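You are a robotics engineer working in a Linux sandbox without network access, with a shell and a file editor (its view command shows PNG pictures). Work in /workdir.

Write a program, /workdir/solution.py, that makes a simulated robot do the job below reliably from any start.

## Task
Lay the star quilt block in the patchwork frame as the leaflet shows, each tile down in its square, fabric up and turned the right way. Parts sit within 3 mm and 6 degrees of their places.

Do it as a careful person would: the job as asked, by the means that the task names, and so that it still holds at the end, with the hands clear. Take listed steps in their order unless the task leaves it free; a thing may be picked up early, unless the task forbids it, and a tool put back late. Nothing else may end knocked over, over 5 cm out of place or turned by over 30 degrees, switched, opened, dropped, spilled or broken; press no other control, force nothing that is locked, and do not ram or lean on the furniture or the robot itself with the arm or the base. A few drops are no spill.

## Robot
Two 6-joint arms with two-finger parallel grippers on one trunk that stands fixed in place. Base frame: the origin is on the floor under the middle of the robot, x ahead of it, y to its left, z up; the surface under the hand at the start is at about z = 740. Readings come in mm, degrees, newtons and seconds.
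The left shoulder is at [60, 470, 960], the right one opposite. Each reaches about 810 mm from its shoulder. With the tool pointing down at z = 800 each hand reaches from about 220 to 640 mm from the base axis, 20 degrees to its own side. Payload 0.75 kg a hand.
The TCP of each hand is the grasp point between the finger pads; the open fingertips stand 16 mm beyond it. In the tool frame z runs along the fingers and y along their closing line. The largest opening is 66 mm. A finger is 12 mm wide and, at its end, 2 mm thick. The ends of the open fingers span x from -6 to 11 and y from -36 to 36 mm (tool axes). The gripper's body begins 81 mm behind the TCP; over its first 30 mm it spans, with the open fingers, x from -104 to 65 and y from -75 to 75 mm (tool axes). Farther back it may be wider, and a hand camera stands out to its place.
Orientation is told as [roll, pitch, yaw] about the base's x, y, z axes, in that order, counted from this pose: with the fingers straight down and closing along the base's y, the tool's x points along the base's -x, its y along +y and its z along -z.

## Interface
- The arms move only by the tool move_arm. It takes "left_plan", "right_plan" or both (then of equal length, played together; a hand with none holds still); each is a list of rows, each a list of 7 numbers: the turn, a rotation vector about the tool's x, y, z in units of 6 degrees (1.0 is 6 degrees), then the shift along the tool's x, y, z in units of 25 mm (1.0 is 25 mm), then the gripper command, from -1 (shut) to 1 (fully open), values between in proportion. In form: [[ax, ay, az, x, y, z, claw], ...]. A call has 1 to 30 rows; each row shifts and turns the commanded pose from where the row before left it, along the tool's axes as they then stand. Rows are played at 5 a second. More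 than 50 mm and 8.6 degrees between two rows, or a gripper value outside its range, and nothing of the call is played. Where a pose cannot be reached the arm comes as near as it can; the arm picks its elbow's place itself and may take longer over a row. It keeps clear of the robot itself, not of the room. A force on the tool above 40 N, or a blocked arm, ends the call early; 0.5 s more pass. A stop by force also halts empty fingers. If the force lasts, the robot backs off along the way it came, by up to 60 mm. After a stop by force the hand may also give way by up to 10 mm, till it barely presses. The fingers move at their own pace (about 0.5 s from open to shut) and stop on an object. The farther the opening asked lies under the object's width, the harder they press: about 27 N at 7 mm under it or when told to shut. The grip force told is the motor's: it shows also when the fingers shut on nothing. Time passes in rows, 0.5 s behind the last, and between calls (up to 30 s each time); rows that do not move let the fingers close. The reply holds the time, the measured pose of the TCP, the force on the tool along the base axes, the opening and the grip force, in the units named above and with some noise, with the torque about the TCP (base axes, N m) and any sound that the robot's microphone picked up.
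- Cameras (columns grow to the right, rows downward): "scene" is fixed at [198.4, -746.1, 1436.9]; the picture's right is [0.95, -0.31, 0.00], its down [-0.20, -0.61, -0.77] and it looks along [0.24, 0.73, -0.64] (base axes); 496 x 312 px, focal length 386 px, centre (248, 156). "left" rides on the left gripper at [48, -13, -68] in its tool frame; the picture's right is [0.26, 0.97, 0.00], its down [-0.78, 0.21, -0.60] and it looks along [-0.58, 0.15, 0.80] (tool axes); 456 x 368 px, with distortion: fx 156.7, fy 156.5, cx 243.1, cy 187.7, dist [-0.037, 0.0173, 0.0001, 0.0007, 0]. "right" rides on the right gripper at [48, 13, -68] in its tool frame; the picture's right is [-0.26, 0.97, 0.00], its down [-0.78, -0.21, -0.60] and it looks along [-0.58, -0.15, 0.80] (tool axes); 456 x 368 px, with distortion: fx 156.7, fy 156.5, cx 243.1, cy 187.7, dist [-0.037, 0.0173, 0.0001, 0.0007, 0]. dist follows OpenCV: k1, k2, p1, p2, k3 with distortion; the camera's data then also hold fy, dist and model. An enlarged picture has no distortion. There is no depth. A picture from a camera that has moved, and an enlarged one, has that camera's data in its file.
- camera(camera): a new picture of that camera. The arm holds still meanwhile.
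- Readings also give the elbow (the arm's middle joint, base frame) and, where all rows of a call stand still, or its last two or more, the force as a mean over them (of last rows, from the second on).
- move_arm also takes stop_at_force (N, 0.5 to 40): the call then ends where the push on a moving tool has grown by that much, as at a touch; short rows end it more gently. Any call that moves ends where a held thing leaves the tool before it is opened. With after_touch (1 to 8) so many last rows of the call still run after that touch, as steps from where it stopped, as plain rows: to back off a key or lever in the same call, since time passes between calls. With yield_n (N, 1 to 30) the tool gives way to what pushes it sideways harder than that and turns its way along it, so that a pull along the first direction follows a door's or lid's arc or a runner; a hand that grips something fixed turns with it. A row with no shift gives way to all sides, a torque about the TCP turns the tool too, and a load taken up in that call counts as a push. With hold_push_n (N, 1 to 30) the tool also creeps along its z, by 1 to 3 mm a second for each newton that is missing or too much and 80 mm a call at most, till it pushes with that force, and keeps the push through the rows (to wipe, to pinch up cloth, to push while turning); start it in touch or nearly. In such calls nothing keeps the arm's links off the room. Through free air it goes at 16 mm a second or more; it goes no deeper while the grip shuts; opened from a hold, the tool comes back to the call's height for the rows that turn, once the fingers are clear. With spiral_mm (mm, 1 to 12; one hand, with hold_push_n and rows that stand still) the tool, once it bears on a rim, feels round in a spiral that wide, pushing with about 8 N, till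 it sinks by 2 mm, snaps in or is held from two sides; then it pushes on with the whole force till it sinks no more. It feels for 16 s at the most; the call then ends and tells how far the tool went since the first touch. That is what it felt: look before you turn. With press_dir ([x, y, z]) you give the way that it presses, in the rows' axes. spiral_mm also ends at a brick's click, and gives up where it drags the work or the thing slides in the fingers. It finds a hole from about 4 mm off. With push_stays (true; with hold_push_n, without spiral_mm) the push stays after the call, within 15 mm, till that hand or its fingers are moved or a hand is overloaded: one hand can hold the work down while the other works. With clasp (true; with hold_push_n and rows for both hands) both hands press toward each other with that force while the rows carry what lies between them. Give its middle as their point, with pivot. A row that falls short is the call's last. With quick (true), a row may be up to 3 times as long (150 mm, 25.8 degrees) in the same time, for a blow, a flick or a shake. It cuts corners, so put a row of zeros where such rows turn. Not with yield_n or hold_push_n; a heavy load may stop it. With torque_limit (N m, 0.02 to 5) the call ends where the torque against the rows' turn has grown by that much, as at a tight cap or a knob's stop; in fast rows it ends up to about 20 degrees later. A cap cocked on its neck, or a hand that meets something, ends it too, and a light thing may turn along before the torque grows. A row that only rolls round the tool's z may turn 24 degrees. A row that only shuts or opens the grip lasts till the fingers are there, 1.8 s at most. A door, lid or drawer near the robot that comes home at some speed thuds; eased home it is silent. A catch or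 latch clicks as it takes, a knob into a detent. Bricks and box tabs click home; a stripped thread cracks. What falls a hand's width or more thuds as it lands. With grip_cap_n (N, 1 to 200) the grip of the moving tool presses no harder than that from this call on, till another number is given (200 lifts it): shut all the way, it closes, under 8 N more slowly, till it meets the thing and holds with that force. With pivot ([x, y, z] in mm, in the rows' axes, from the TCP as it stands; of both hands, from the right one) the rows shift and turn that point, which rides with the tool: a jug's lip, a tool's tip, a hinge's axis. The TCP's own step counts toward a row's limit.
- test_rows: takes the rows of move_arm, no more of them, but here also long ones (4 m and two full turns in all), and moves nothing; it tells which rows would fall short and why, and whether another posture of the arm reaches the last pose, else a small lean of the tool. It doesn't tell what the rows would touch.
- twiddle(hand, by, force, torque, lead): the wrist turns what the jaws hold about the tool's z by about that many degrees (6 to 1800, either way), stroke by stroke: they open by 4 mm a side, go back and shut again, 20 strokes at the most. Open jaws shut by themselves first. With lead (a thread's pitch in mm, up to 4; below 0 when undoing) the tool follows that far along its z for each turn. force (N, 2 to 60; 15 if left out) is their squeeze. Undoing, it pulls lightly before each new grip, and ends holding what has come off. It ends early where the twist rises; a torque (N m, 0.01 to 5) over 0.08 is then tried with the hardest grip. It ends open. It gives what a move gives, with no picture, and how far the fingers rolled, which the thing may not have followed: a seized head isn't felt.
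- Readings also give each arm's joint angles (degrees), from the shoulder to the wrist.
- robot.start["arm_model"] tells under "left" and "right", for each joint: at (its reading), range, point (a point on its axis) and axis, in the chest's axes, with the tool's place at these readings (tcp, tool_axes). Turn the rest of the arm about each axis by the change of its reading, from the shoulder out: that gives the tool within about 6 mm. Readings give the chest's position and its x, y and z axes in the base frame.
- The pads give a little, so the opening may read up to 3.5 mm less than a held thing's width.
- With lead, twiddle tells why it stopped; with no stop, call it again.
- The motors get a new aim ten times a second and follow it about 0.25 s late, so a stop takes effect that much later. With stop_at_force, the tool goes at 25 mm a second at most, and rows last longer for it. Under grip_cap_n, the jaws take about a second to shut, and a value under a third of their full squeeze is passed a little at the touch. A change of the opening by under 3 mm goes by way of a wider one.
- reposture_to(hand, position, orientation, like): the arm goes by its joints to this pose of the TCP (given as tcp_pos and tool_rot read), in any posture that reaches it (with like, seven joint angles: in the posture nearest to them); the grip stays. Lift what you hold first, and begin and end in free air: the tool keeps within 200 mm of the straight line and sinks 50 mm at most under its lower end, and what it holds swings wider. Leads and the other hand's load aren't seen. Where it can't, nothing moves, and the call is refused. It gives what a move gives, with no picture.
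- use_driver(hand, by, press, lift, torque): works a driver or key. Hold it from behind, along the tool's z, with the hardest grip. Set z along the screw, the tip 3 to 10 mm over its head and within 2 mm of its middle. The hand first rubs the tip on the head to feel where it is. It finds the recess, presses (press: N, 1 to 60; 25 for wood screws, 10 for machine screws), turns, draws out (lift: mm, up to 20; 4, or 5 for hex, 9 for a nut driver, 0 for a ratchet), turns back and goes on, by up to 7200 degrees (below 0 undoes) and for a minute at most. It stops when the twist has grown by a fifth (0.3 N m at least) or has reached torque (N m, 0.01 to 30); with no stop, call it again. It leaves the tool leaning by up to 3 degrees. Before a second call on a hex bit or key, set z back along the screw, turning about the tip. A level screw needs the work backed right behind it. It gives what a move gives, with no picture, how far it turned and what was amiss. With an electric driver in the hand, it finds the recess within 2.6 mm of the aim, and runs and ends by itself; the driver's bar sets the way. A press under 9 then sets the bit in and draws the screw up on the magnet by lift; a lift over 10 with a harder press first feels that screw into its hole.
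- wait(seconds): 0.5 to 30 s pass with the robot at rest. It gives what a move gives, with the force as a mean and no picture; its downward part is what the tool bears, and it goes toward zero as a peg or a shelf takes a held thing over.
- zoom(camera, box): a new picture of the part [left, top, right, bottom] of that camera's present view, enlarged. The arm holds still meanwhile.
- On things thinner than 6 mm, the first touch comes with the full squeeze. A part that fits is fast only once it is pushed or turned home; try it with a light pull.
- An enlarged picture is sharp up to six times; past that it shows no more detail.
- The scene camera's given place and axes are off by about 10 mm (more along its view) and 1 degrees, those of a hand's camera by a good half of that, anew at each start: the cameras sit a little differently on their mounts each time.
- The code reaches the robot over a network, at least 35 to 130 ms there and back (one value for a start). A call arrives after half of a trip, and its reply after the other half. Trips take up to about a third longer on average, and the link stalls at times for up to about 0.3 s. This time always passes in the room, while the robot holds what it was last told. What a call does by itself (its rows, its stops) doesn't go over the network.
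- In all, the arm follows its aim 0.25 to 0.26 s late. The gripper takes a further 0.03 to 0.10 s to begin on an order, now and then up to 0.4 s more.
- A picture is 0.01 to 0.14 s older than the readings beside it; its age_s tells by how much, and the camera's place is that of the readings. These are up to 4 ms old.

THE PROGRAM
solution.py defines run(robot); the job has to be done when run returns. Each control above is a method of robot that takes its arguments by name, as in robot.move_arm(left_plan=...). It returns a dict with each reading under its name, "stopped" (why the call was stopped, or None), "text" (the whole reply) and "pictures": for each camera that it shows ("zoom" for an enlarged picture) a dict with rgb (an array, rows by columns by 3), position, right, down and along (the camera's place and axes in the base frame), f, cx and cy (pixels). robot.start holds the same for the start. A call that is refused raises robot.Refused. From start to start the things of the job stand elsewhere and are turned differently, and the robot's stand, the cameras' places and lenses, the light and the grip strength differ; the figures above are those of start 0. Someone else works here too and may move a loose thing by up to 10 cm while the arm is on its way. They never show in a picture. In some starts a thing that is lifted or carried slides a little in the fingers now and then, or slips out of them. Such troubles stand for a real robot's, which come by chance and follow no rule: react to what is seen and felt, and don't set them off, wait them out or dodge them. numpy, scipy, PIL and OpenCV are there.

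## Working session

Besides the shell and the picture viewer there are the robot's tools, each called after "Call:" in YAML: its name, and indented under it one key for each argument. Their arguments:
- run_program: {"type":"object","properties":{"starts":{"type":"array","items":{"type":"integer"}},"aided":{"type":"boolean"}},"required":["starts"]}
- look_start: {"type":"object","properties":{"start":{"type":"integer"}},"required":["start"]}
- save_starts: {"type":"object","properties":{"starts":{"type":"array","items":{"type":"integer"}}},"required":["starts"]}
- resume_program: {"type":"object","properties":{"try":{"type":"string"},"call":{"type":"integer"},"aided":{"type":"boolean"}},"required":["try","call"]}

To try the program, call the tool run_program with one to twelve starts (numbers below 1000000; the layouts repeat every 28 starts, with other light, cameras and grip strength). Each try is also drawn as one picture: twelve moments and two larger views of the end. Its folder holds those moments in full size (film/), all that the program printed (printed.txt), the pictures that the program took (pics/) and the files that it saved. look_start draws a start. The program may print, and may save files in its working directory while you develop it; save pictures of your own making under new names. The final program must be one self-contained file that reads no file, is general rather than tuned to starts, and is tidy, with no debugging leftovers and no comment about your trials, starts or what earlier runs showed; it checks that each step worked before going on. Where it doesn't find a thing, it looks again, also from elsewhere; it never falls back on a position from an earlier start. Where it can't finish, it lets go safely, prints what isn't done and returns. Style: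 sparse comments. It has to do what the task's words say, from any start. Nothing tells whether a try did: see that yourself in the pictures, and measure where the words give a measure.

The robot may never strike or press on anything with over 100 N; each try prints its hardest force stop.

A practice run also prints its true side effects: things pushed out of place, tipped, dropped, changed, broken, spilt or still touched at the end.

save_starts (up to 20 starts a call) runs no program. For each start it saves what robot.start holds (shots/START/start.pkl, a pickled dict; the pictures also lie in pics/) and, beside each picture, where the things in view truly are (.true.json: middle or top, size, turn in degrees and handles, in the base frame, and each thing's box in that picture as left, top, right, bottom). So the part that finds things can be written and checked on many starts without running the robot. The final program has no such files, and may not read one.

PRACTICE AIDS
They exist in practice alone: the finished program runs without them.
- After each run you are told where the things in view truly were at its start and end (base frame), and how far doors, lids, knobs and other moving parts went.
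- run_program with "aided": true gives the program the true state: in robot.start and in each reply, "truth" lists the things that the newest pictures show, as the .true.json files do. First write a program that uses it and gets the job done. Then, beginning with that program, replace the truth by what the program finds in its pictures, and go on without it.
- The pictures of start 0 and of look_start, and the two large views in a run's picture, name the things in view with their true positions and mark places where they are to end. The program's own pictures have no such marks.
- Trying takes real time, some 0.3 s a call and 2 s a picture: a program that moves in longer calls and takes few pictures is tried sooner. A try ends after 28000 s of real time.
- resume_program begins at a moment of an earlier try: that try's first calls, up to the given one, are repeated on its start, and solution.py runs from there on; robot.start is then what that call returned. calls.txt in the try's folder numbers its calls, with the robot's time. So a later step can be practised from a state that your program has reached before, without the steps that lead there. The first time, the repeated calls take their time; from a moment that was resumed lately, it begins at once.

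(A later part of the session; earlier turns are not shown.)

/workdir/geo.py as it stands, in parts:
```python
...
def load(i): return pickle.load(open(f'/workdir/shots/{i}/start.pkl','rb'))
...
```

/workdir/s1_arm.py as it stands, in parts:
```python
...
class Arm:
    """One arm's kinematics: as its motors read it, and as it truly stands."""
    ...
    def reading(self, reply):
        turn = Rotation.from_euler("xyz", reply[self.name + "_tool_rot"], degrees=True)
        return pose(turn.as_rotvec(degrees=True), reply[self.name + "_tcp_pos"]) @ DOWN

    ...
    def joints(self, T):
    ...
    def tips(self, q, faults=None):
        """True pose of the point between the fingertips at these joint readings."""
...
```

```bash
cd /workdir && cat s2_see.py s3_things.py
```

```text
# ---------------------------------------------------------------- pictures

class View:
    """A hand camera's picture and the pose it was taken from."""

    def __init__(self, picture, T, white):
        self.rgb = cv2.GaussianBlur(np.float32(picture["rgb"]), (0, 0), 0.6)
        self.focal = np.array([picture["f"], picture.get("fy", picture["f"])])
        self.centre = np.array([picture["cx"], picture["cy"]]) - 0.5
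        self.dist = picture.get("dist", np.zeros(5))
        self.T, self.white = T, white
        self.free = np.zeros(self.rgb.shape[:2], np.uint8)
        self.free[2:-2, 2:-2] = 1

    def project(self, T, points):
        Q = apply(inv(self.T) @ T, points)
        xy = Q[..., :2] / np.maximum(Q[..., 2:], np.linalg.norm(Q[..., :2], axis=-1, keepdims=True) / 4 + 1e-6)
        x, y = xy[..., 0], xy[..., 1]
        k1, k2, p1, p2, k3 = self.dist
        r = x * x + y * y
        bend = 1 + r * (k1 + r * (k2 + r * k3))
        return np.stack([x * bend + 2 * p1 * x * y + p2 * (r + 2 * x * x),
                         y * bend + p1 * (r + 2 * y * y) + 2 * p2 * x * y], -1) * self.focal + self.centre

    def without(self, solids):
        """The mask of free pixels, less what these convex solids (pose, corners) hide."""
        free = self.free.copy()
        for T, corners in solids:
            points = (corners + np.linspace(0, 1, 6)[:, None, None, None] * (corners[:, None] - corners)).reshape(-1, 3)
            local = apply(inv(self.T) @ T, points)
            points = points[local[:, 2] > 0.2 * np.linalg.norm(local, axis=1)]
            if len(points):
                hull = cv2.convexHull(np.int32(np.round(self.project(T, points))))
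                cv2.fillConvexPoly(free, hull, 0)
                cv2.polylines(free, [hull], True, 0, 3)
        return free


def sample(image, uv):
    uv = np.float32(uv)
    flat = uv.reshape(-1, uv.shape[-2], 2)
    return cv2.remap(image, flat[..., 0], flat[..., 1], cv2.INTER_LINEAR).reshape(uv.shape[:-1] + image.shape[2:])


def trace(view, T, edges, reach, shade, free):
    """Seeks each model edge point across its edge, where the shade falls most steeply."""
    points, along, outward = edges
    uv = view.project(T, points)
    tangent = view.project(T, points + along / 2) - uv
    normal = tangent[:, ::-1] * (1, -1) / (np.linalg.norm(tangent, axis=1, keepdims=True) + 1e-9)
    scale = 2 * (normal * (view.project(T, points + outward / 2) - uv)).sum(1)
    normal *= np.sign(scale)[:, None]
    span = np.clip(reach * abs(scale), 2.0, 40)
    k = np.linspace(-1, 1, 31)
    line = uv[:, None] + (span[:, None] * k)[..., None] * normal[:, None]
    half = np.maximum(span / 15, 0.7)[:, None, None] * normal[:, None]
    fall = shade(sample(view.rgb, line - half)) - shade(sample(view.rgb, line + half))
    fall *= (sample(free, line - 3 * half) > 0) & (sample(free, line + 3 * half) > 0)
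    i, j = np.arange(len(points)), 1 + np.argmax((fall * (1 - 0.3 * k * k))[:, 1:-1], 1)
    before, peak, after = fall[i, j - 1], fall[i, j], fall[i, j + 1]
    off = (k[j] + np.clip((before - after) / (2 * (before - 2 * peak + after) - 1e-6), -1, 1) / 15) * span
    seen = (sample(free, uv) > 0) & (abs(scale) > 0.15)
    good = seen & (peak > 8) & (np.minimum(before, after) > 0) & (peak >= np.maximum(before, after))
    return (points[good], (uv + off[:, None] * normal)[good], normal[good], span[good]), seen.sum()


class Fit:
    """Moves a model from its guessed pose till its edges lie on those in the pictures."""

    def __init__(self, views, guess, spread, find, reaches):
        self.T = guess
        prior = np.diag(1 / np.square(spread, dtype=float))
        nudges = np.array([np.eye(4)] + [pose(d[:3], d[3:]) for d in np.eye(6) / 100])
        for reach in reaches:
            found, seen = zip(*(find(view, self.T, reach) for view in views))
            span = np.concatenate([f[3] for f in found])
            for _ in range(3):
                miss = np.hstack([((view.project(self.T @ nudges, points) - uv) * normal).sum(-1)
                                  for view, (points, uv, normal, _) in zip(views, found)])
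                J, miss = (miss[1:] - miss[0]).T * 100, miss[0]
                weight = (10 / span ** 2) / (1 + (miss / (0.3 * span)) ** 2) ** 2
                self.information = J.T @ (J * weight[:, None])
                d = np.linalg.solve(self.information + prior, prior @ gap(self.T, guess) - J.T @ (weight * miss))
                self.T = self.T @ pose(d[:3], d[3:])
        self.count = int((abs(miss) < 0.7).sum())
        self.share = self.count / max(sum(seen), 1)
        self.doubt = np.sqrt(np.diag(np.linalg.inv(self.information + prior)))


# ---------------------------------------------------------------- the things

PITCH, POCKET, CHAMFER, DEPTH, OUTER = 61.6, 24.8, 1.5, 4.5, 129.2
HALF, THICK = 24.0, 15.0
FRAME_TOP, MAT_TOP = 755.0, 743.0
MIDDLES = (np.arange(4) - 1.5) * PITCH
TILE_BOX = grid((-HALF, HALF), (-HALF, HALF), (0, -THICK))
# The room that the leaflet on its stand takes up, in the frame's axes.
LEAFLET = np.array([(x, y, z) for x, z in ((190, -15), (335, 320), (480, -15)) for y in (-215, 255)], float)

# Colours relative to the frame's rails.
YELLOW, RED, GREEN, BLACK, WHITE, RAIL, FLOOR, MAT = range(8)
TONES = np.float32([(.90, .70, .25), (.93, .50, .58), (.75, .95, .93), (.30, .30, .35),
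                    (1.05, 1.08, 1.17), (1, 1, 1), (.88, .75, .57), (.33, .58, .50)])
NAMES = ("yellow and black", "red and white", "green")
OTHER_HALF = ([BLACK], [WHITE, RAIL], [GREEN])


def colours(rgb):
    """How likely each pixel (relative to the rails) is to show each of the tones."""
    d = np.log(rgb + 0.04)[..., None, :] - np.log(TONES + 0.04)
    light = d.mean(-1)
    cost = ((d * d).sum(-1) - 3 * light ** 2) / 0.08 ** 2 + (light / 0.22) ** 2
    p = np.exp((cost.min(-1, keepdims=True) - cost) / 2)
    return p / p.sum(-1, keepdims=True)


def plan_view(views, T, half, step):
    """The tones on the plane of T, merged from these views, and where any view saw it."""
    xs, ys = (np.arange(-h, h + 1, step) for h in half)
    plane = np.stack(np.meshgrid(xs, ys, [0.0], indexing="ij"), -1)[:, :, 0]
    total, weights = 0, 1e-9
    for view in views:
        uv = view.project(T, plane)
        ray = (inv(T) @ view.T)[:3, 3] - plane
        detail = ray[..., 2] * (200 / np.linalg.norm(ray, axis=-1)) ** 3 / 200
        weight = np.float32(detail ** 2 * (sample(view.free, uv) > 0) * (detail > 0.06))[..., None]
        total, weights = total + weight * sample(view.rgb, uv) / view.white, weights + weight
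    seen = weights > 1e-6
    return np.float32(colours(total / weights) * seen), seen[..., 0], plane


def frame_edges():
    walls = [(m + s * POCKET, -s) for m in MIDDLES for s in (1, -1)] + [(OUTER, 1), (-OUTER, -1)]
    places = (MIDDLES[:, None] + np.linspace(-19, 19, 5)).ravel()
    return np.array([(across * at + along * t, along, across * s) for across, along in ((X, Y), (Y, X))
                     for at, s in walls for t in places]).transpose(1, 0, 2)


FRAME_EDGES = frame_edges()


def fit_frame(view, guess, spread, reaches, solids=()):
    free = view.without(solids)

    def find(view, T, reach):
        points, along, outward = FRAME_EDGES
        facing = (((inv(T) @ view.T)[:3, 3] - points) * (outward + Z)).sum(1) > 0
        points = points - CHAMFER * np.where(facing[:, None], Z, outward)
        return trace(view, T, (points, along, outward), reach, lambda rgb: rgb[..., 2], free)

    return Fit([view], guess, spread, find, reaches)


def search_frame(view, guess, empty, solids):
    """Finds the frame, whose empty pockets are given, from a rough guess."""
    t = np.arange(-180, 181, 3.0)
    x, y = np.meshgrid(t, t, indexing="ij")
    floor = sum(np.maximum(abs(x - a), abs(y - b)) < POCKET for a, b in empty) + 0 * x
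    rails = (np.minimum(abs(wrap(x, PITCH)), abs(wrap(y, PITCH))) < 6) & (np.maximum(abs(x), abs(y)) < OUTER)
    pattern = np.float32(np.dstack([2 * floor - 1, rails - rails.mean(), -0.5 * floor - rails]))
    best = (-np.inf, guess)
    for yaw, size in grid((-12, -6, 0, 6, 12), (0.9, 1, 1.1)):
        T = guess @ about(2, yaw)
        T[:3, 3] += (size - 1) * (T[:3, 3] - view.T[:3, 3])
        p, _, plane = plan_view([view], T, (345, 345), 3.0)
        maps = np.dstack([p[..., FLOOR], p[..., RAIL] + p[..., WHITE], p[..., MAT]])
        _, score, _, (j, i) = cv2.minMaxLoc(cv2.matchTemplate(maps, pattern, cv2.TM_CCORR))
        if score / size ** 2 > best[0]:
            best = (score / size ** 2, T @ shift(*plane[i + 60, j + 60]))
    return fit_frame(view, best[1], (8, 8, 8, 40, 40, 40), (14, 14, 9, 6, 4, 2, 2), solids)


def rail_colour(view, T):
    uv = view.project(T, grid((-PITCH, 0, PITCH), np.arange(-120, 121, 10), [0]))
    return np.median(sample(view.rgb, uv)[sample(view.free, uv) > 0], 0)


def calibrate(arms, sightings, frame):
    """Fits both arms' faults and the frame's place to sightings (arm, joints, frame in camera, information)."""
    n = len(SPREAD)
    x = np.concatenate([arm.faults for arm in arms] + [[frame[0, 3], frame[1, 3], heading(frame)]])
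    prior = np.concatenate([1 / SPREAD ** 2] * len(arms) + [[0, 0, 0]])
    slack = np.diag([0.05 ** 2] * 3 + [0.3 ** 2] * 3)
    for loose in (100, 30, 10, 10):
        H, b, misses = np.diag(prior + 1e-6), -prior * x, []
        for k, arm in enumerate(arms):
            own = [s for s in sightings if s[0] is arm]
            if not own:
                continue
            q, seen, information = (np.array([s[i] for s in own]) for i in (1, 2, 3))
            W = np.linalg.cholesky(np.linalg.inv(4 * np.linalg.inv(information) + slack)).transpose(0, 2, 1)
            used = np.r_[k * n:(k + 1) * n, -3:0]

            def miss(p):
                return (W @ gap(arm.camera(q, p[:n]) @ seen, pose(Z * p[-1], (p[-3], p[-2], FRAME_TOP)))[..., None])[..., 0]

            r = miss(x[used])
            J = np.stack([miss(x[used] + d) - r for d in np.eye(n + 3) / 100], -1) * 100
            size = np.linalg.norm(r, axis=1)
            weight = 1 / (1 + (size / loose) ** 2)
            H[np.ix_(used, used)] += np.einsum("s,sia,sib->ab", weight, J, J)
            b[used] -= np.einsum("s,sia,si->a", weight, J, r)
            misses += list(size)
        x = x + np.linalg.solve(H, b)
    for k, arm in enumerate(arms):
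        arm.faults = x[k * n:(k + 1) * n]
    return pose(Z * x[-1], (x[-3], x[-2], FRAME_TOP)), np.array(misses)


# A tile's axes lie in the middle of its fabric; its yellow or red half is toward +x +y.
FABRIC = grid(np.arange(-20, 21, 4), np.arange(-20, 21, 4), [0])
FIRST, SECOND = FABRIC.sum(1) > 4, FABRIC.sum(1) < -4
TILE_EDGES = np.array([(HALF * n + t * np.cross(Z, n), np.cross(Z, n), n)
                       for n in (X, Y, -X, -Y) for t in np.linspace(-19, 19, 12)]
                      + [(t * (X - Y), X - Y, -0.7 * (X + Y)) for t in np.linspace(-18, 18, 14)]).transpose(1, 0, 2)


def fit_tile(views, kind, guess, spread, reaches):
    def find(view, T, reach):
        points, _, outward = TILE_EDGES
        second = points.sum(1) < -1
        use = np.ones(len(points), bool)
        if kind == GREEN:
            use = abs(points).max(1) == HALF
        elif kind == YELLOW:
            use = ~second | ((((inv(T) @ view.T)[:3, 3] - points) * outward).sum(1) < 0)
        cloth = sample(view.rgb, view.project(T, FABRIC))
        tone = np.where(second[use, None], np.median(cloth[SECOND], 0), np.median(cloth[FIRST], 0))[:, None]
        return trace(view, T, TILE_EDGES[:, use], reach,
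                     lambda rgb: -np.linalg.norm((rgb - tone) * (1, 0.5, 0.5), axis=-1), view.free)

    return Fit(views, guess, spread, find, reaches)


def likeness(view, kind, T):
    """How well the picture shows such a tile at T (0 to 1), and the share of it that is in sight."""
    uv = view.project(T, FABRIC)
    free = sample(view.free, uv) > 0
    p = colours(sample(view.rgb, uv) / view.white)
    halves = p[FIRST & free, kind], p[SECOND & free][:, OTHER_HALF[kind]].sum(1)
    return min(h.sum() / (len(h) + 1) for h in halves), free.mean()


def spot_tiles(views, middle, half):
    """Rough (kind, pose) of the tiles that lie about this place."""
    T = shift(middle[0], middle[1], MAT_TOP + THICK + 2)
    p, _, plane = plan_view(views, T, np.add(half, 42), 2.0)
    t = np.arange(-42, 43, 2.0)
    patch = np.stack(np.meshgrid(t, t, [0.0], indexing="ij"), -1)[:, :, 0]
    found = []
    for kind in (YELLOW, RED, GREEN):
        maps = np.dstack([p[..., kind], p[..., OTHER_HALF[kind]].sum(-1)])
        yaws, scores = np.arange(0, 90 if kind == GREEN else 360, 10), []
        for yaw in yaws:
            local = apply(about(2, -yaw), patch)
            size, diagonal = abs(local).max(-1), local.sum(-1)
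            first, second, ring = (m / m.sum() for m in (
                (size < HALF) & (diagonal > 0), (size < HALF) & (diagonal < 0), abs(size - HALF - 3.5) < 2.5))
            spill = ring if kind == GREEN else ring + second / 2
            pattern = np.dstack([0.6 * first - spill, 0.4 * second - (kind == RED) * 0.1 * ring])
            scores.append(cv2.matchTemplate(maps, np.float32(pattern), cv2.TM_CCORR))
        score, which = np.max(scores, 0), np.argmax(scores, 0)
        peaks = (score > 0.48) & (score == cv2.dilate(score, np.ones((21, 21), np.uint8)))
        found += [(score[i, j], kind, T @ shift(*plane[i + 21, j + 21]) @ about(2, yaws[which[i, j]]))
                  for i, j in np.argwhere(peaks)]
    return [f[1:] for f in sorted(found, key=lambda f: -f[0])]
```

```bash
cd /workdir && cat s4_plan.py && cat e6.py && cat b5.py && cat b8.py
```

```text
# ---------------------------------------------------------------- planning

# The leaflet's block from above, far row first: each square's tile and the turn of its coloured half.
BLOCK = (((GREEN, 0), (RED, 90), (RED, 180), (GREEN, 0)),
         ((RED, 270), (YELLOW, 90), (YELLOW, 0), (RED, 0)),
         ((RED, 180), (YELLOW, 180), (YELLOW, 270), (RED, 90)),
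         ((GREEN, 0), (RED, 0), (RED, 270), (GREEN, 0)))
SQUARES = [(kind, shift(-MIDDLES[row], -MIDDLES[column], THICK - DEPTH) @ about(2, float(turn)))
           for row, line in enumerate(BLOCK) for column, (kind, turn) in enumerate(line)]

# Grips: the tile's side, the hand's lean about the closing line (camera up) and the way off the middle.
SIDE, LEAN, OFF = np.array([(side, lean, off) for side in (0, 90, 180, 270) for lean, off in (
    (-18, -8), (-18, 0), (-9, 0), (0, 0), (9, 0), (18, 0), (18, 10), (27, 0), (27, 10), (36, 0), (36, 10))], float).T
GRIP_COST = (LEAN / np.where(LEAN > 0, 70, 25)) ** 2 + abs(OFF) / 50
# Ways to come at a tile: twisted, tilted, or gripping higher up.
TWIST, TILT, HIGHER = grid((0, 10, -10, 20, -20), (0, 5, -5), (0, 2.5)).T[:, :, None]
# Far squares are reached with the tile tipped, its low edge first.
TIPPING = np.array([0.0] + [s * a for a in range(4, 33, 4) for s in (1, -1)])
HOVER, DROP, PARTED = 45.0, 1.5, 58.0
BODY = np.vstack([grid((-26, 20), (-76, -38, 0, 38, 76), (-86, -112)), grid((30, 60), (-30, 0, 30), [-84]),
                  grid((-50, 50), (-50, 50), [-215])]
                 + [grid([x], (-24, 0, 24), [z]) for x, z in ((-65, -97), (-109, -107), (-122, -127))])


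class Tile:
    def __init__(self, kind, T):
        self.kind, self.T = kind, T
        self.square = None
        self.restings = self.failures = 0


def hand_points(width):
    finger = finger_section(width, (0, 4, 8, 12, 17, 24, 34, 45))
    finger = np.vstack([finger, (finger[16:24] + finger[24:]) / 2, grid((-30, 26), (width / 2, width / 2 + 24), [-60])])
    return np.vstack([finger, finger * (1, -1, 1), BODY])


class Room:
    """A map of the heights of all that the hand must keep clear of."""
    CELL, ORIGIN, CELLS = 2.0, np.array([0, -800]), (480, 800)

    def __init__(self, frame, tiles):
        x, y = np.indices(self.CELLS, np.float32) * self.CELL + np.float32(self.ORIGIN)[:, None, None]
        heights = np.full(self.CELLS, MAT_TOP - 3, np.float32)
        heights[(x < 170) & (abs(y) < 170)] = 1500
        (foot, right, _), (top, left, tall) = LEAFLET[0], LEAFLET[3]
        x, y = x - frame[0, 3], y - frame[1, 3]
        under = (x > foot - 5) & (y > right) & (y < left)
        heights[under] = MAT_TOP + 10 + (x[under] - foot + 5) * tall / (top - foot)
        solids = [apply(frame, grid((-OUTER, OUTER), (-OUTER, OUTER), [0]))] + [apply(t.T, TILE_BOX) for t in tiles]
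        for corners in sorted(solids, key=lambda c: c[:, 2].max()):
            hull = cv2.convexHull(np.int32(np.round((corners[:, :2] - self.ORIGIN) / self.CELL))[:, ::-1].copy())
            cv2.fillConvexPoly(heights, hull, float(corners[:, 2].max()))
        self.near, self.wide = (cv2.dilate(heights, cv2.getStructuringElement(cv2.MORPH_CROSS if n < 4 else cv2.MORPH_ELLIPSE, (n, n)))
                                for n in (3, 7))

    def clearance(self, T, points):
        """Least height of the points over the map, with a narrow and a wide margin."""
        P = apply(T, points)
        cell = np.clip(np.round((P[..., :2] - self.ORIGIN) / self.CELL).astype(int), 0, np.subtract(self.CELLS, 1))
        return [(P[..., 2] - heights[cell[..., 0], cell[..., 1]]).min(-1) for heights in (self.near, self.wide)]


def pose_cost(arm, room, T, width):
    """What speaks against the fingertips standing at these poses; infinite where they cannot."""
    cost = np.full(T.shape[:-2], np.inf)
    wrist = T[..., :3, 3] - 216 * T[..., :3, 2] - arm.shoulder
    near = np.linalg.norm(wrist, axis=-1) < 630
    if near.any():
        q = arm.solve(T[near], 4)
        spare = np.minimum(leeway(q), leeway(arm.solve(shift(z=HOVER) @ T[near], 3)))
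        narrow, wide = room.clearance(T[near], hand_points(width))
        cost[near] = np.where((spare > 0.5) & (narrow > 2), 0.6 * (wide < 2) + np.maximum(1 - spare / 4, 0) ** 2
                              + np.maximum(1 - (q[:, 4] - LOWEST[4]) / 15, 0), np.inf)
    return cost


def grips(twist=0.0, tilt=0.0, higher=0.0):
    depth = 10 - 5 * np.sin(np.radians(abs(LEAN))) - HALF * np.sin(np.radians(abs(tilt))) - higher
    return about(2, SIDE) @ shift(OFF, 0, -depth) @ about(2, twist) @ about(0, tilt) @ about(1, LEAN) @ DOWN


def opening(twist):
    return min(PARTED + 0.45 * abs(twist), 66.0)


def tipped(side, angle):
    edge = about(2, side) @ shift(0, -np.sign(angle) * HALF, -THICK)
    return edge @ about(0, angle) @ inv(edge)


def tipping_cost(angle):
    return abs(angle) / 16 + (angle / 14) ** 2


def pick_costs(arm, room, T):
    """Costs of taking the tile at T, by way of approach and grip."""
    poses = T @ grips(TWIST, TILT, HIGHER)
    cost = (TWIST / 20) ** 2 + abs(TILT) / 7 + HIGHER / 5 + np.where(abs(OFF) + 0.45 * abs(TWIST) > 15, np.inf, 0)
    for twist in np.unique(abs(TWIST)):
        ways = abs(TWIST[:, 0]) == twist
        cost[ways] += pose_cost(arm, room, poses[ways], opening(twist))
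    return cost + GRIP_COST


def lay_costs(arm, room, seat):
    """Costs of laying a tile into this seat, by grip."""
    angle = TIPPING[:, None]
    poses = shift(z=DEPTH + DROP) @ seat @ tipped(SIDE, angle) @ grips()
    return (pose_cost(arm, room, poses, PARTED) + tipping_cost(angle)).min(0)


def resting_places(arms, frame, tiles):
    """Poses on free parts of the mat where a tile can be put down to be gripped anew."""
    places = apply(frame, grid(np.arange(-130, 131, 15), np.r_[-330:-174:15, 180:331:15], [0]))
    for tile in tiles:
        places = places[np.linalg.norm(places[:, :2] - tile.T[:2, 3], axis=1) > 76]
    reach = np.array([np.linalg.norm(places[:, :2] - arm.shoulder[:2], axis=1) for arm in arms])
    chosen = []
    for merit in [reach.max(0)] + [abs(r - best) for r in reach for best in (470, 560)]:
        for i in np.argsort(merit + 0.2 * abs(places[:, 1] - frame[1, 3])):
            if all(np.linalg.norm(places[i] - p) > 40 for p in chosen):
                chosen.append(places[i])
                break
    turns = about(2, np.arange(0, 360, 15.0))
    return np.reshape([shift(x, y, MAT_TOP + THICK + DROP) @ turns for x, y, _ in chosen], (-1, 4, 4))


def angles(T):
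    return Rotation.from_matrix((T @ DOWN)[:3, :3]).as_euler("ZXY", degrees=True)


def route(arm, room, frame, start, goal, points, laden):
    """Joint readings along a free way between two poses; a held tile stays low and level where it can."""
    t = np.linspace(0, 1, 41)[:, None]
    a, b = angles(start), angles(goal)
    A, B = start[:3, 3], goal[:3, 3]
    turn = wrap(b[0] - a[0])
    vias = [(A + B) / 2] + [(frame[0, 3] + x, y * arm.side, max(A[2], B[2]))
                            for x, y in grid((-135, -70, 0), (40, 130, 220, 310))]
    middle = np.interp(t, (0, 0.3, 0.7, 1), (0, 1, 1, 0))
    ends = np.array([start, goal])
    need = min(14, room.clearance(ends, points)[1].min() - 2)
    spare = min(0, leeway(arm.solve(ends)).min() - 0.3)
    ways = itertools.product((turn, turn - 360 * np.sign(turn)), vias, (0, 1), (0, 0.5, 1))
    for yaw, via, pause, upright in sorted(ways, key=lambda w: (
            np.linalg.norm(A - w[1]) + np.linalg.norm(B - w[1]) + 20 * w[2] + (600 if laden else 60) * w[3])):
        knots = (0, 0.3, 0.7, 1) if pause else (0, 0.5, 0.5, 1)
        at = np.stack([np.interp(t[:, 0], knots, p) for p in zip(A, via, via, B)], -1) + 40 * upright * middle * Z
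        turned = np.interp(t, (0.25, 0.75), (0, 1)) if pause else t
        r = (a + turned * np.r_[yaw, b[1:] - a[1:]]) * (1 - upright * middle * (0, 1, 1))
        path = shift(*at.T) @ about(2, r[:, 0]) @ about(0, r[:, 1]) @ about(1, r[:, 2]) @ DOWN
        if abs(np.diff(arm.joints(path @ inv(TIPS))[:, 5])).max() > 200 and abs(yaw) > 40:
            continue
        q = arm.solve(path, 4)
        if (leeway(q).min() >= spare and abs(np.diff(q, axis=0)).max() < 30
                and room.clearance(path, points)[1].min() >= need):
            return q
    return None


def viewpoint(arm, room, place, height, roll, lean):
    """A pose that shows this place from above, with about this roll of the wrist and this lean."""
    yaws, leans, back = grid(np.arange(0, 360, 15), np.arange(-20, 41, 10), np.arange(0, 201, 25)).T
    toward = arm.shoulder[:2] - place[:2]
    x, y = (place[:2] + back[:, None] * toward / np.linalg.norm(toward)).T
    poses = shift(x, y, FRAME_TOP + height) @ about(2, yaws) @ about(1, leans) @ DOWN
    camera = (poses @ inv(TIPS) @ arm.mount)[:, :3]
    sight = poses[:, :3, 2] - 0.15 * poses[:, :3, 0]
    hit = camera[:, :, 3] + sight * ((FRAME_TOP - camera[:, 2, 3]) / sight[:, 2])[:, None]
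    poses[:, :2, 3] += np.stack([x, y], -1) - hit[:, :2]
    q = arm.solve(poses, 3)
    cost = abs(q[:, 5] - roll) / 40 + abs(leans - lean) / 15 + back / 30
    cost[(leeway(q) < 3) | (q[:, 4] < 25) | (room.clearance(poses, hand_points(66))[1] < 45)] = np.inf
    return poses[cost.argmin()] if np.isfinite(cost.min()) else None


def covers(tile, seat):
    local = abs(inv(seat) @ tile.T)[:2]
    return (local[:, 3] < HALF + 2 + HALF * local[:, :2].sum(1)).all()


def plan_moves(arms, frame, tiles, kind, squares):
    """The next moves toward filling these squares, best first: (arm, tile, grip, square or resting pose)."""
    loose = [t for t in tiles if t.square is None]
    seats = [frame @ SQUARES[s][1] for s in squares]
    blockers = [[t for t in loose if covers(t, seat)] for seat in seats]
    own = [t for t in loose if t.kind == kind]
    picks = {}
    for tile in set(own + sum(blockers, [])):
        room = Room(frame, [t for t in tiles if t is not tile])
        picks[tile] = np.array([pick_costs(arm, room, tile.T).min(0) for arm in arms]) + tile.failures
    lays = []
    for seat, inside in zip(seats, blockers):
        room = Room(frame, [t for t in tiles if t not in inside])
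        cost = np.array([lay_costs(arm, room, seat) for arm in arms])
        lays.append(np.tile(cost.reshape(2, 4, -1).min(1), 4) if kind == GREEN else cost)
    places, room = resting_places(arms, frame, tiles), Room(frame, tiles)
    rests = np.stack([pose_cost(arm, room, places[:, None] @ grips(), PARTED) for arm in arms], 1)

    def moves(tile, onward, square=None):
        costs = [picks[tile] + rests + onward[:, None, None] + 1.2 + 2 * tile.restings]
        if square is not None:
            costs.append((picks[tile] + lays[square])[None])
        costs = np.concatenate(costs)
        best = np.transpose(np.unravel_index(np.argsort(costs, None)[:4], costs.shape))
        return [(costs[p, a, g], arms[a], tile, g, places[p] if p < len(places) else squares[square])
                for p, a, g in best if np.isfinite(costs[p, a, g])]

    table = [[moves(tile, (rests + GRIP_COST + lays[s]).min((1, 2), initial=np.inf), s)
              if all(t is tile for t in blockers[s]) else [] for s in range(len(squares))] for tile in own]
    costs = np.reshape([[m[0][0] if m else 99 for m in row] for row in table], (len(own), len(squares)))
    pairs = sorted(zip(*linear_sum_assignment(costs)), key=lambda p: (not blockers[p[1]], -lays[p[1]].min()))
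    ranked = [m for i, s in pairs for m in table[i][s]]
    clearing = [m for tile in sum(blockers, []) for m in moves(tile, np.zeros(len(places)))]
    return [m[1:] for m in ranked + clearing]


import pickle
def run(robot):
    rng=np.random.default_rng(0);rec=[]
    arms={h:Arm(h,robot.start) for h in('left','right')}
    for h,a in arms.items():
        r=robot.reposture_to(hand=h,position=[330,a.side*430,980],orientation=[0,0,0]);a.command=shift(330,a.side*430,980)@DOWN
    a=arms['right'];a.q=a.joints(a.command)
    def go(qs,still=0):
        rows=[]
        for q in qs:
            n=int(max(abs(q-a.q).sum()/8,max(abs(q-a.q)[:3])/2.5))+1
            for k in range(1,n+1):
                T=a.tool(a.q+(q-a.q)*k/n);g=gap(a.command,T);rows.append([*map(float,g[:3]/6),*map(float,g[3:]/25),1]);a.command=T
            a.q=q.copy()
        rows+=[[0]*6+[1]]*still
        for k in range(0,len(rows),30): r=robot.move_arm(right_plan=rows[k:k+30])
        return a.joints(a.reading(r))
    base=[shift(570,-10,840)@about(0,14)@about(2,180)@about(1,36)@DOWN,shift(510,-60,840)@about(2,180)@about(1,27)@DOWN,shift(400,-120,840)@about(2,90)@about(1,9)@DOWN]
    band=np.array([.3,2,1.2,.6,.7,.6])
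    for B in base:

      for trial in range(24):
        mode=trial%4;T=shift(*rng.uniform(-8,0,3))@B;qt=a.solve(T)
        go([a.solve(shift(-30,-40,40)@T),a.solve(shift(*rng.uniform(-3,3,2),25)@T)]);q0=a.q.copy()
        q=go([a.solve(shift(z=2)@T)]);way=np.sign(a.q-q0);hist=[]
        for it in range(9):
            P=a.tips(q);e=np.r_[Rotation.from_matrix(T[:3,:3]@P[:3,:3].T).as_rotvec(degrees=True),T[:3,3]-P[:3,3]]
            hist.append((q,a.q.copy(),e))
            if np.hypot(*e[3:5])<.7 and abs(e[5])<3 and abs(e[2])<1: break
            if mode==0: dq=.8*(qt-q)
            else:
                Ps=a.tips(q+np.eye(6)*.1);J=np.c_[Rotation.from_matrix(Ps[:,:3,:3]@P[:3,:3].T).as_rotvec(degrees=True),Ps[:,:3,3]-P[:3,3]].T*10
                W=np.array([.4,.4,1,1,1,.15 if abs(e[5])<2.5 else .6]);R=np.array([.5,4,3,.5,.5,.3])*(1 if abs(e[5])<2.5 else np.array([1,.3,.5,1,1,1]))
                dq=np.linalg.solve((J.T*W**2)@J+np.diag(R**2),J.T@(W**2*e))
                if mode>=2:
                    flip=(np.sign(dq)!=way)&(abs(dq)>[.05,.15,.2,.12,.12,.3]);dq=dq+flip*np.sign(dq)*band*(.35 if mode==2 else .65);way=np.where(flip,np.sign(dq),way)
            q=go([np.minimum(a.q+dq,[170,69.9,170,170,125,174])])
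        rec.append((mode,hist))
    pickle.dump(rec,open('rec.pkl','wb'))
exec(open('s1_arm.py').read()+open('s2_see.py').read()+open('s3_things.py').read())
import pickle,geo,time
from show import sheet
np.set_printoptions(precision=1,suppress=True,linewidth=200)
ims=[];C={0:(482,-30),1:(532,20),7:(432,120)}
for st in (0,1,7):
    L=pickle.load(open(f'runs/007_start{st}/log.pkl','rb'));s0=geo.load(st)
    arms=[Arm(h,s0) for h in('left','right')];S=[];F=shift(480,30,755);t0=time.time();V=[]
    def mk(a,q,pic,w):
        v=View(pic,a.camera(q),w);v.free=v.without([(a.tips(q),c) for c in finger_solids(66)]+([(F,LEAFLET)] if S else []));return v
    for a in arms[::-1]:
        E=[e for e in L if e['cam']==a.name][:12];W=[]
        a.mount=inv(a.reading(E[0]['state']))@camera_pose(E[0]['pic'])
        for e in E:
            q=a.joints(a.reading(e['state']));v=mk(a,q,e['pic'],np.median(W,0) if W else np.percentile(e['pic']['rgb'],88,(0,1)))
            f=search_frame(v,F,grid(MIDDLES,MIDDLES),[])
            if f.count>100 and f.share>.5:
                S.append((a,q,inv(v.T)@f.T,f.information));W.append(rail_colour(v,f.T));F,m=calibrate(arms,S,F)
        a.white=np.median(W,0);a.E=E
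    print(st,F[:3,3],m,time.time()-t0);t0=time.time()
    V=[mk(a,a.joints(a.reading(e['state'])),e['pic'],a.white) for a in arms for e in a.E]
    for v in V[3],V[15]: im=(255*(v.rgb/255)**.6);im[v.free==0,0]+=50;ims.append(im.clip(0,255).astype(np.uint8))
    sp=spot_tiles(V,F[:2,3],(260,460));print(len(sp),time.time()-t0)
    TT=[(dict(y=0,r=1,g=2)[t['name'][0]],F@shift(t['centre'][0]-C[st][0],t['centre'][1]-C[st][1],sum(t['foot_top_z'])/2+7.5-755)@about(2,t['yaw']+180*(t['name'][0]=='r')),t['tilt']) for t in geo.truth(st)]
    for k,T in sp:
        vs=sorted([v for v in V if likeness(v,k,T)[1]>.9],key=lambda v:np.linalg.norm(v.T[:3,3]-T[:3,3]))[:3]
        if not vs: print(k,T[:2,3],'noview');continue
        f=fit_tile(vs,k,T,(6,6,10,10,10,6),(5,3,2,1.5));f1=fit_tile(vs[:1],k,T,(6,6,10,10,10,6),(5,3,2,1.5))
        kk,Tt,tl=min(TT,key=lambda t:np.linalg.norm(t[1][:3,3]-T[:3,3]));g=gap(Tt,f.T);g[2]=wrap(g[2],90)
        if st==0 or kk!=k or abs(g[3:]).max()>2 or abs(g[:3]).max()>3: print(k,kk,tl,g,gap(f.T,f1.T),'%.2f %.2f d%.0f'%(f.share,likeness(vs[0],k,f.T)[0],np.linalg.norm(vs[0].T[:3,3]-T[:3,3])))
sheet(ims,cols=3,sc=.8)
exec(''.join(open(f).read() for f in('s1_arm.py','s2_see.py','s3_things.py','s4_plan.py')))
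import geo,time,sys
np.set_printoptions(precision=1,suppress=True,linewidth=200)
OFFS={**{i:(50,50) for i in(1,8,17,21,23)},14:(50,0),19:(50,0),7:(-50,150),25:(-50,150),**{i:(0,100) for i in(5,10,16)},**{i:(0,50) for i in(3,9,27)},2:(-50,0),20:(-50,0),24:(-50,100),26:(-50,50)}
for st in map(int,sys.argv[2:]):
    rng=np.random.default_rng(st);s0=geo.load(st);arms=[Arm(h,s0) for h in('left','right')];pull=float(sys.argv[1])
    for a in arms: a.faults=rng.normal(size=len(SPREAD))*np.array([.6,.6,.6,2.5,2.5,2.5]+[.4]*4+[1.5]*6+[.3]*2+[2]*3+[.5]*3+[4]*3);a.at=shift(300,a.side*470,960)@DOWN
    F=shift(482+OFFS.get(st,(0,0))[0]-pull,-30+OFFS.get(st,(0,0))[1],755);LEAFLET0=LEAFLET.copy();LEAFLET[:,0]+=pull
    tiles=[Tile(dict(y=0,r=1,g=2)[t['name'][0]],shift(*t['centre'][:2],sum(t['foot_top_z'])/2+7.5)@about(2,t['yaw']+180.*(t['name'][0]=='r'))) for t in geo.truth(st)]
    log=[];t0=time.time();rests=0;nr=0;tw=[];ti=[];up=0
    for kind in range(3):
      for it in range(20):
        sq=[s for s in range(16) if SQUARES[s][0]==kind and all(t.square!=s for t in tiles)]
        if not sq: break
        done=False
        for arm,tile,g,dest in plan_moves(arms,F,tiles,kind,sq):
            room=Room(F,[t for t in tiles if t is not tile]);w=pick_costs(arm,room,tile.T)[:,g].argmin();P=tile.T@grips(TWIST,TILT,HIGHER)[w,g];G=grips()[g]
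            if np.ndim(dest): T=dest;ang=0
            else:
                seat=F@SQUARES[dest][1]@about(2,np.arange(4 if kind==GREEN else 1)*90.)
                C=shift(z=6)@seat[:,None]@tipped(SIDE[g],TIPPING);c=pose_cost(arm,room,C@G,58)+tipping_cost(TIPPING);i=np.unravel_index(c.argmin(),c.shape);T=C[i];ang=TIPPING[i[1]]
            r1=route(arm,room,F,arm.at,shift(z=45)@P,hand_points(66),False);r2=route(arm,room,F,shift(z=45)@P,shift(z=28)@T@G,np.vstack([hand_points(48),apply(inv(G),TILE_BOX)]),True)
            if r1 is None or r2 is None: nr+=1;log.append('noroute%d'%(1 if r1 is None else 2));continue
            up=max(up,slope(arm.tips(r2)@inv(G)).max()-abs(ang))
            arm.at=shift(z=45)@T@G
            if TWIST[w,0] or TILT[w,0]: tw.append((int(TWIST[w,0]),int(TILT[w,0])))
            if np.ndim(dest): tile.T=shift(z=-1.5)@T;rests+=1;tile.restings+=1
            else: tile.T=seat[0];tile.square=dest;ti+=[abs(int(ang))] if ang else []
            done=True;break
        if not done: log.append(f'STUCK {kind} {sq}');break
    LEAFLET[:]=LEAFLET0
    print(st,len(tiles),'rests',rests,'tip',ti,'tw',tw,'up%.0f'%up,*log,'%.0fs'%(time.time()-t0),flush=True)
```

```bash
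cd /workdir; ls runs | tail -40; cat geo.py show.py; grep -l "log.pkl" e*.py
```

```text
002_start1
003_start0
005_start0
006_start0
007_start0
007_start1
007_start7
008_start0
009_start0
010_start0
011_start0
012_start0
013_start0
import cv2,numpy as np,json,pickle
np.set_printoptions(precision=2,suppress=True,linewidth=200)
def load(i): return pickle.load(open(f'/workdir/shots/{i}/start.pkl','rb'))
def loadpic(path):
    p=json.load(open(path.replace('.png','.json')))
    p={k:(np.array(v) if isinstance(v,list) else v) for k,v in p.items()}
    p['rgb']=cv2.imread(path)[...,::-1].copy(); return p
def truth(i):
    T={}
    for c in ['scene','left','right']:
        for t in json.load(open(f'/workdir/shots/{i}/pics/000_{c}.true.json'))['things']:
            T[(t['name'],tuple(t['centre']))]=t
    return list(T.values())
def proj(p,P):
    R=np.array([p['right'],p['down'],p['along']])
    Q=(np.asarray(P,float)-p['position'])@R.T
    x=Q[...,0]/Q[...,2];y=Q[...,1]/Q[...,2]
    if 'dist' in p:
        k1,k2,p1,p2,k3=p['dist'];r2=x*x+y*y;d=1+k1*r2+k2*r2*r2+k3*r2**3
        x,y=x*d+2*p1*x*y+p2*(r2+2*x*x),y*d+p1*(r2+2*y*y)+2*p2*x*y
    return np.stack([p['f']*x+p['cx'],p.get('fy',p['f'])*y+p['cy']],-1)
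def ortho(p,z,x0,x1,y0,y1,res=1.):
    X,Y=np.meshgrid(np.arange(x1,x0,-res),np.arange(y1,y0,-res),indexing='ij')
    uv=proj(p,np.stack([X,Y,X*0+z],-1)).astype(np.float32)-0.5
    return cv2.remap(p['rgb'],uv[...,0],uv[...,1],cv2.INTER_CUBIC)
import pickle,sys,cv2,numpy as np
def sheet(ims,path='v/a.png',cols=3,sc=1.3,labels=None):
    H=max(i.shape[0] for i in ims);W=max(i.shape[1] for i in ims)
    o=[]
    for k,i in enumerate(ims):
        i=cv2.copyMakeBorder(np.ascontiguousarray(i),0,H-i.shape[0]+2,0,W-i.shape[1]+2,0)
        i=cv2.resize(i,None,fx=sc,fy=sc,interpolation=cv2.INTER_CUBIC)
        cv2.putText(i,str(labels[k] if labels else k),(5,18),0,0.55,(255,255,0),2)
        o.append(i)
    while len(o)%cols: o.append(o[0]*0)
    cv2.imwrite(path,np.vstack([np.hstack(o[k:k+cols]) for k in range(0,len(o),cols)])[...,::-1])
if __name__=='__main__':
    L=pickle.load(open(sys.argv[1]+'/log.pkl','rb'))
    ids=[int(a) for a in sys.argv[2].split(',')] if len(sys.argv)>2 and sys.argv[2]!='all' else range(len(L))
    sheet([L[i]['pic']['rgb'] for i in ids],cols=int(sys.argv[3]) if len(sys.argv)>3 else 3,sc=float(sys.argv[4]) if len(sys.argv)>4 else 1.2,labels=[f"{i} {L[i]['cam']} {L[i]['tag']}" for i in ids])
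```

```bash
cd /workdir && cat > c1.py <<'E'
exec(open('s1_arm.py').read())
import pickle,geo,glob
np.set_printoptions(precision=2,suppress=True,linewidth=200)
L=pickle.load(open('runs/007_start0/log.pkl','rb'));s0=geo.load(0)
a=Arm('right',s0)
for e in [e for e in L if e['cam']=='right'][:13]:
    q=a.joints(a.reading(e['state']));print(q.round(0),a.tips(q)[:3,3].round(0))
for f in sorted(glob.glob('runs/*/rec.pkl'))[-2:]:
    rec=pickle.load(open(f,'rb'));print(f,len(rec))
    try:
        O=np.array([h[1]-h[0] for m,H in rec for h in H]);
        for k in range(3):
            O=np.array([h[1]-h[0] for m,H in rec[24*k:24*k+24] for h in H]);print(rec[24*k][1][0][0].round(0),np.percentile(O,5,0),np.percentile(O,95,0))
    except Exception as x: print(x)
E
python3 c1.py
```

```text
[51. 25. 93. -2. 53. 81.] [ 366. -101.  855.]
[ 56.  52.  41. -15.  97. -22.] [401. -57. 883.]
[43. 31. 79. -3. 70.  4.] [ 422. -150.  870.]
[42. 30. 92. -9. 43. -7.] [ 451. -146.  820.]
[ 55.  30.  85. -11.  63.   1.] [362. -94. 855.]
[41. 44. 59. 14. 72. 72.] [449. -60. 862.]
[ 53.  42.  75. -12.  60. -32.] [408. -82. 795.]
[32. 46. 58.  9. 89.  1.] [ 465. -179.  843.]
[ 61.  48.  61. -24.  70. -94.] [409. -25. 818.]
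[51. 34. 83. -9. 54. 24.] [402. -85. 823.]
[ 57.  25.  97. -31.  69. -56.] [ 374. -187.  863.]
[ 45.  41.  71.  -6.  80. -12.] [ 410. -154.  827.]
[  41.   21.  108.  -35.   22. -110.] [ 479. -171.  856.]
runs/009_start0/rec.pkl 234
too many values to unpack (expected 2)
runs/013_start0/rec.pkl 72
[  48.   53.   56.  -27.   41. -112.] [-0.25 -2.47 -1.06 -0.53 -0.84 -0.41] [ 0.24 -0.13  0.4   0.23  0.14  0.51]
[  50.   44.   66.  -25.   55. -118.] [-0.32 -2.35 -0.26 -0.52 -1.01 -0.36] [ 0.15 -0.3   0.85  0.15 -0.17  0.37]
[ 49.  38.  73.  -6.  77. -39.] [-0.38 -2.21 -0.05 -0.28 -1.1  -0.47] [ 0.06 -0.34  1.12  0.12 -0.21  0.17]
```

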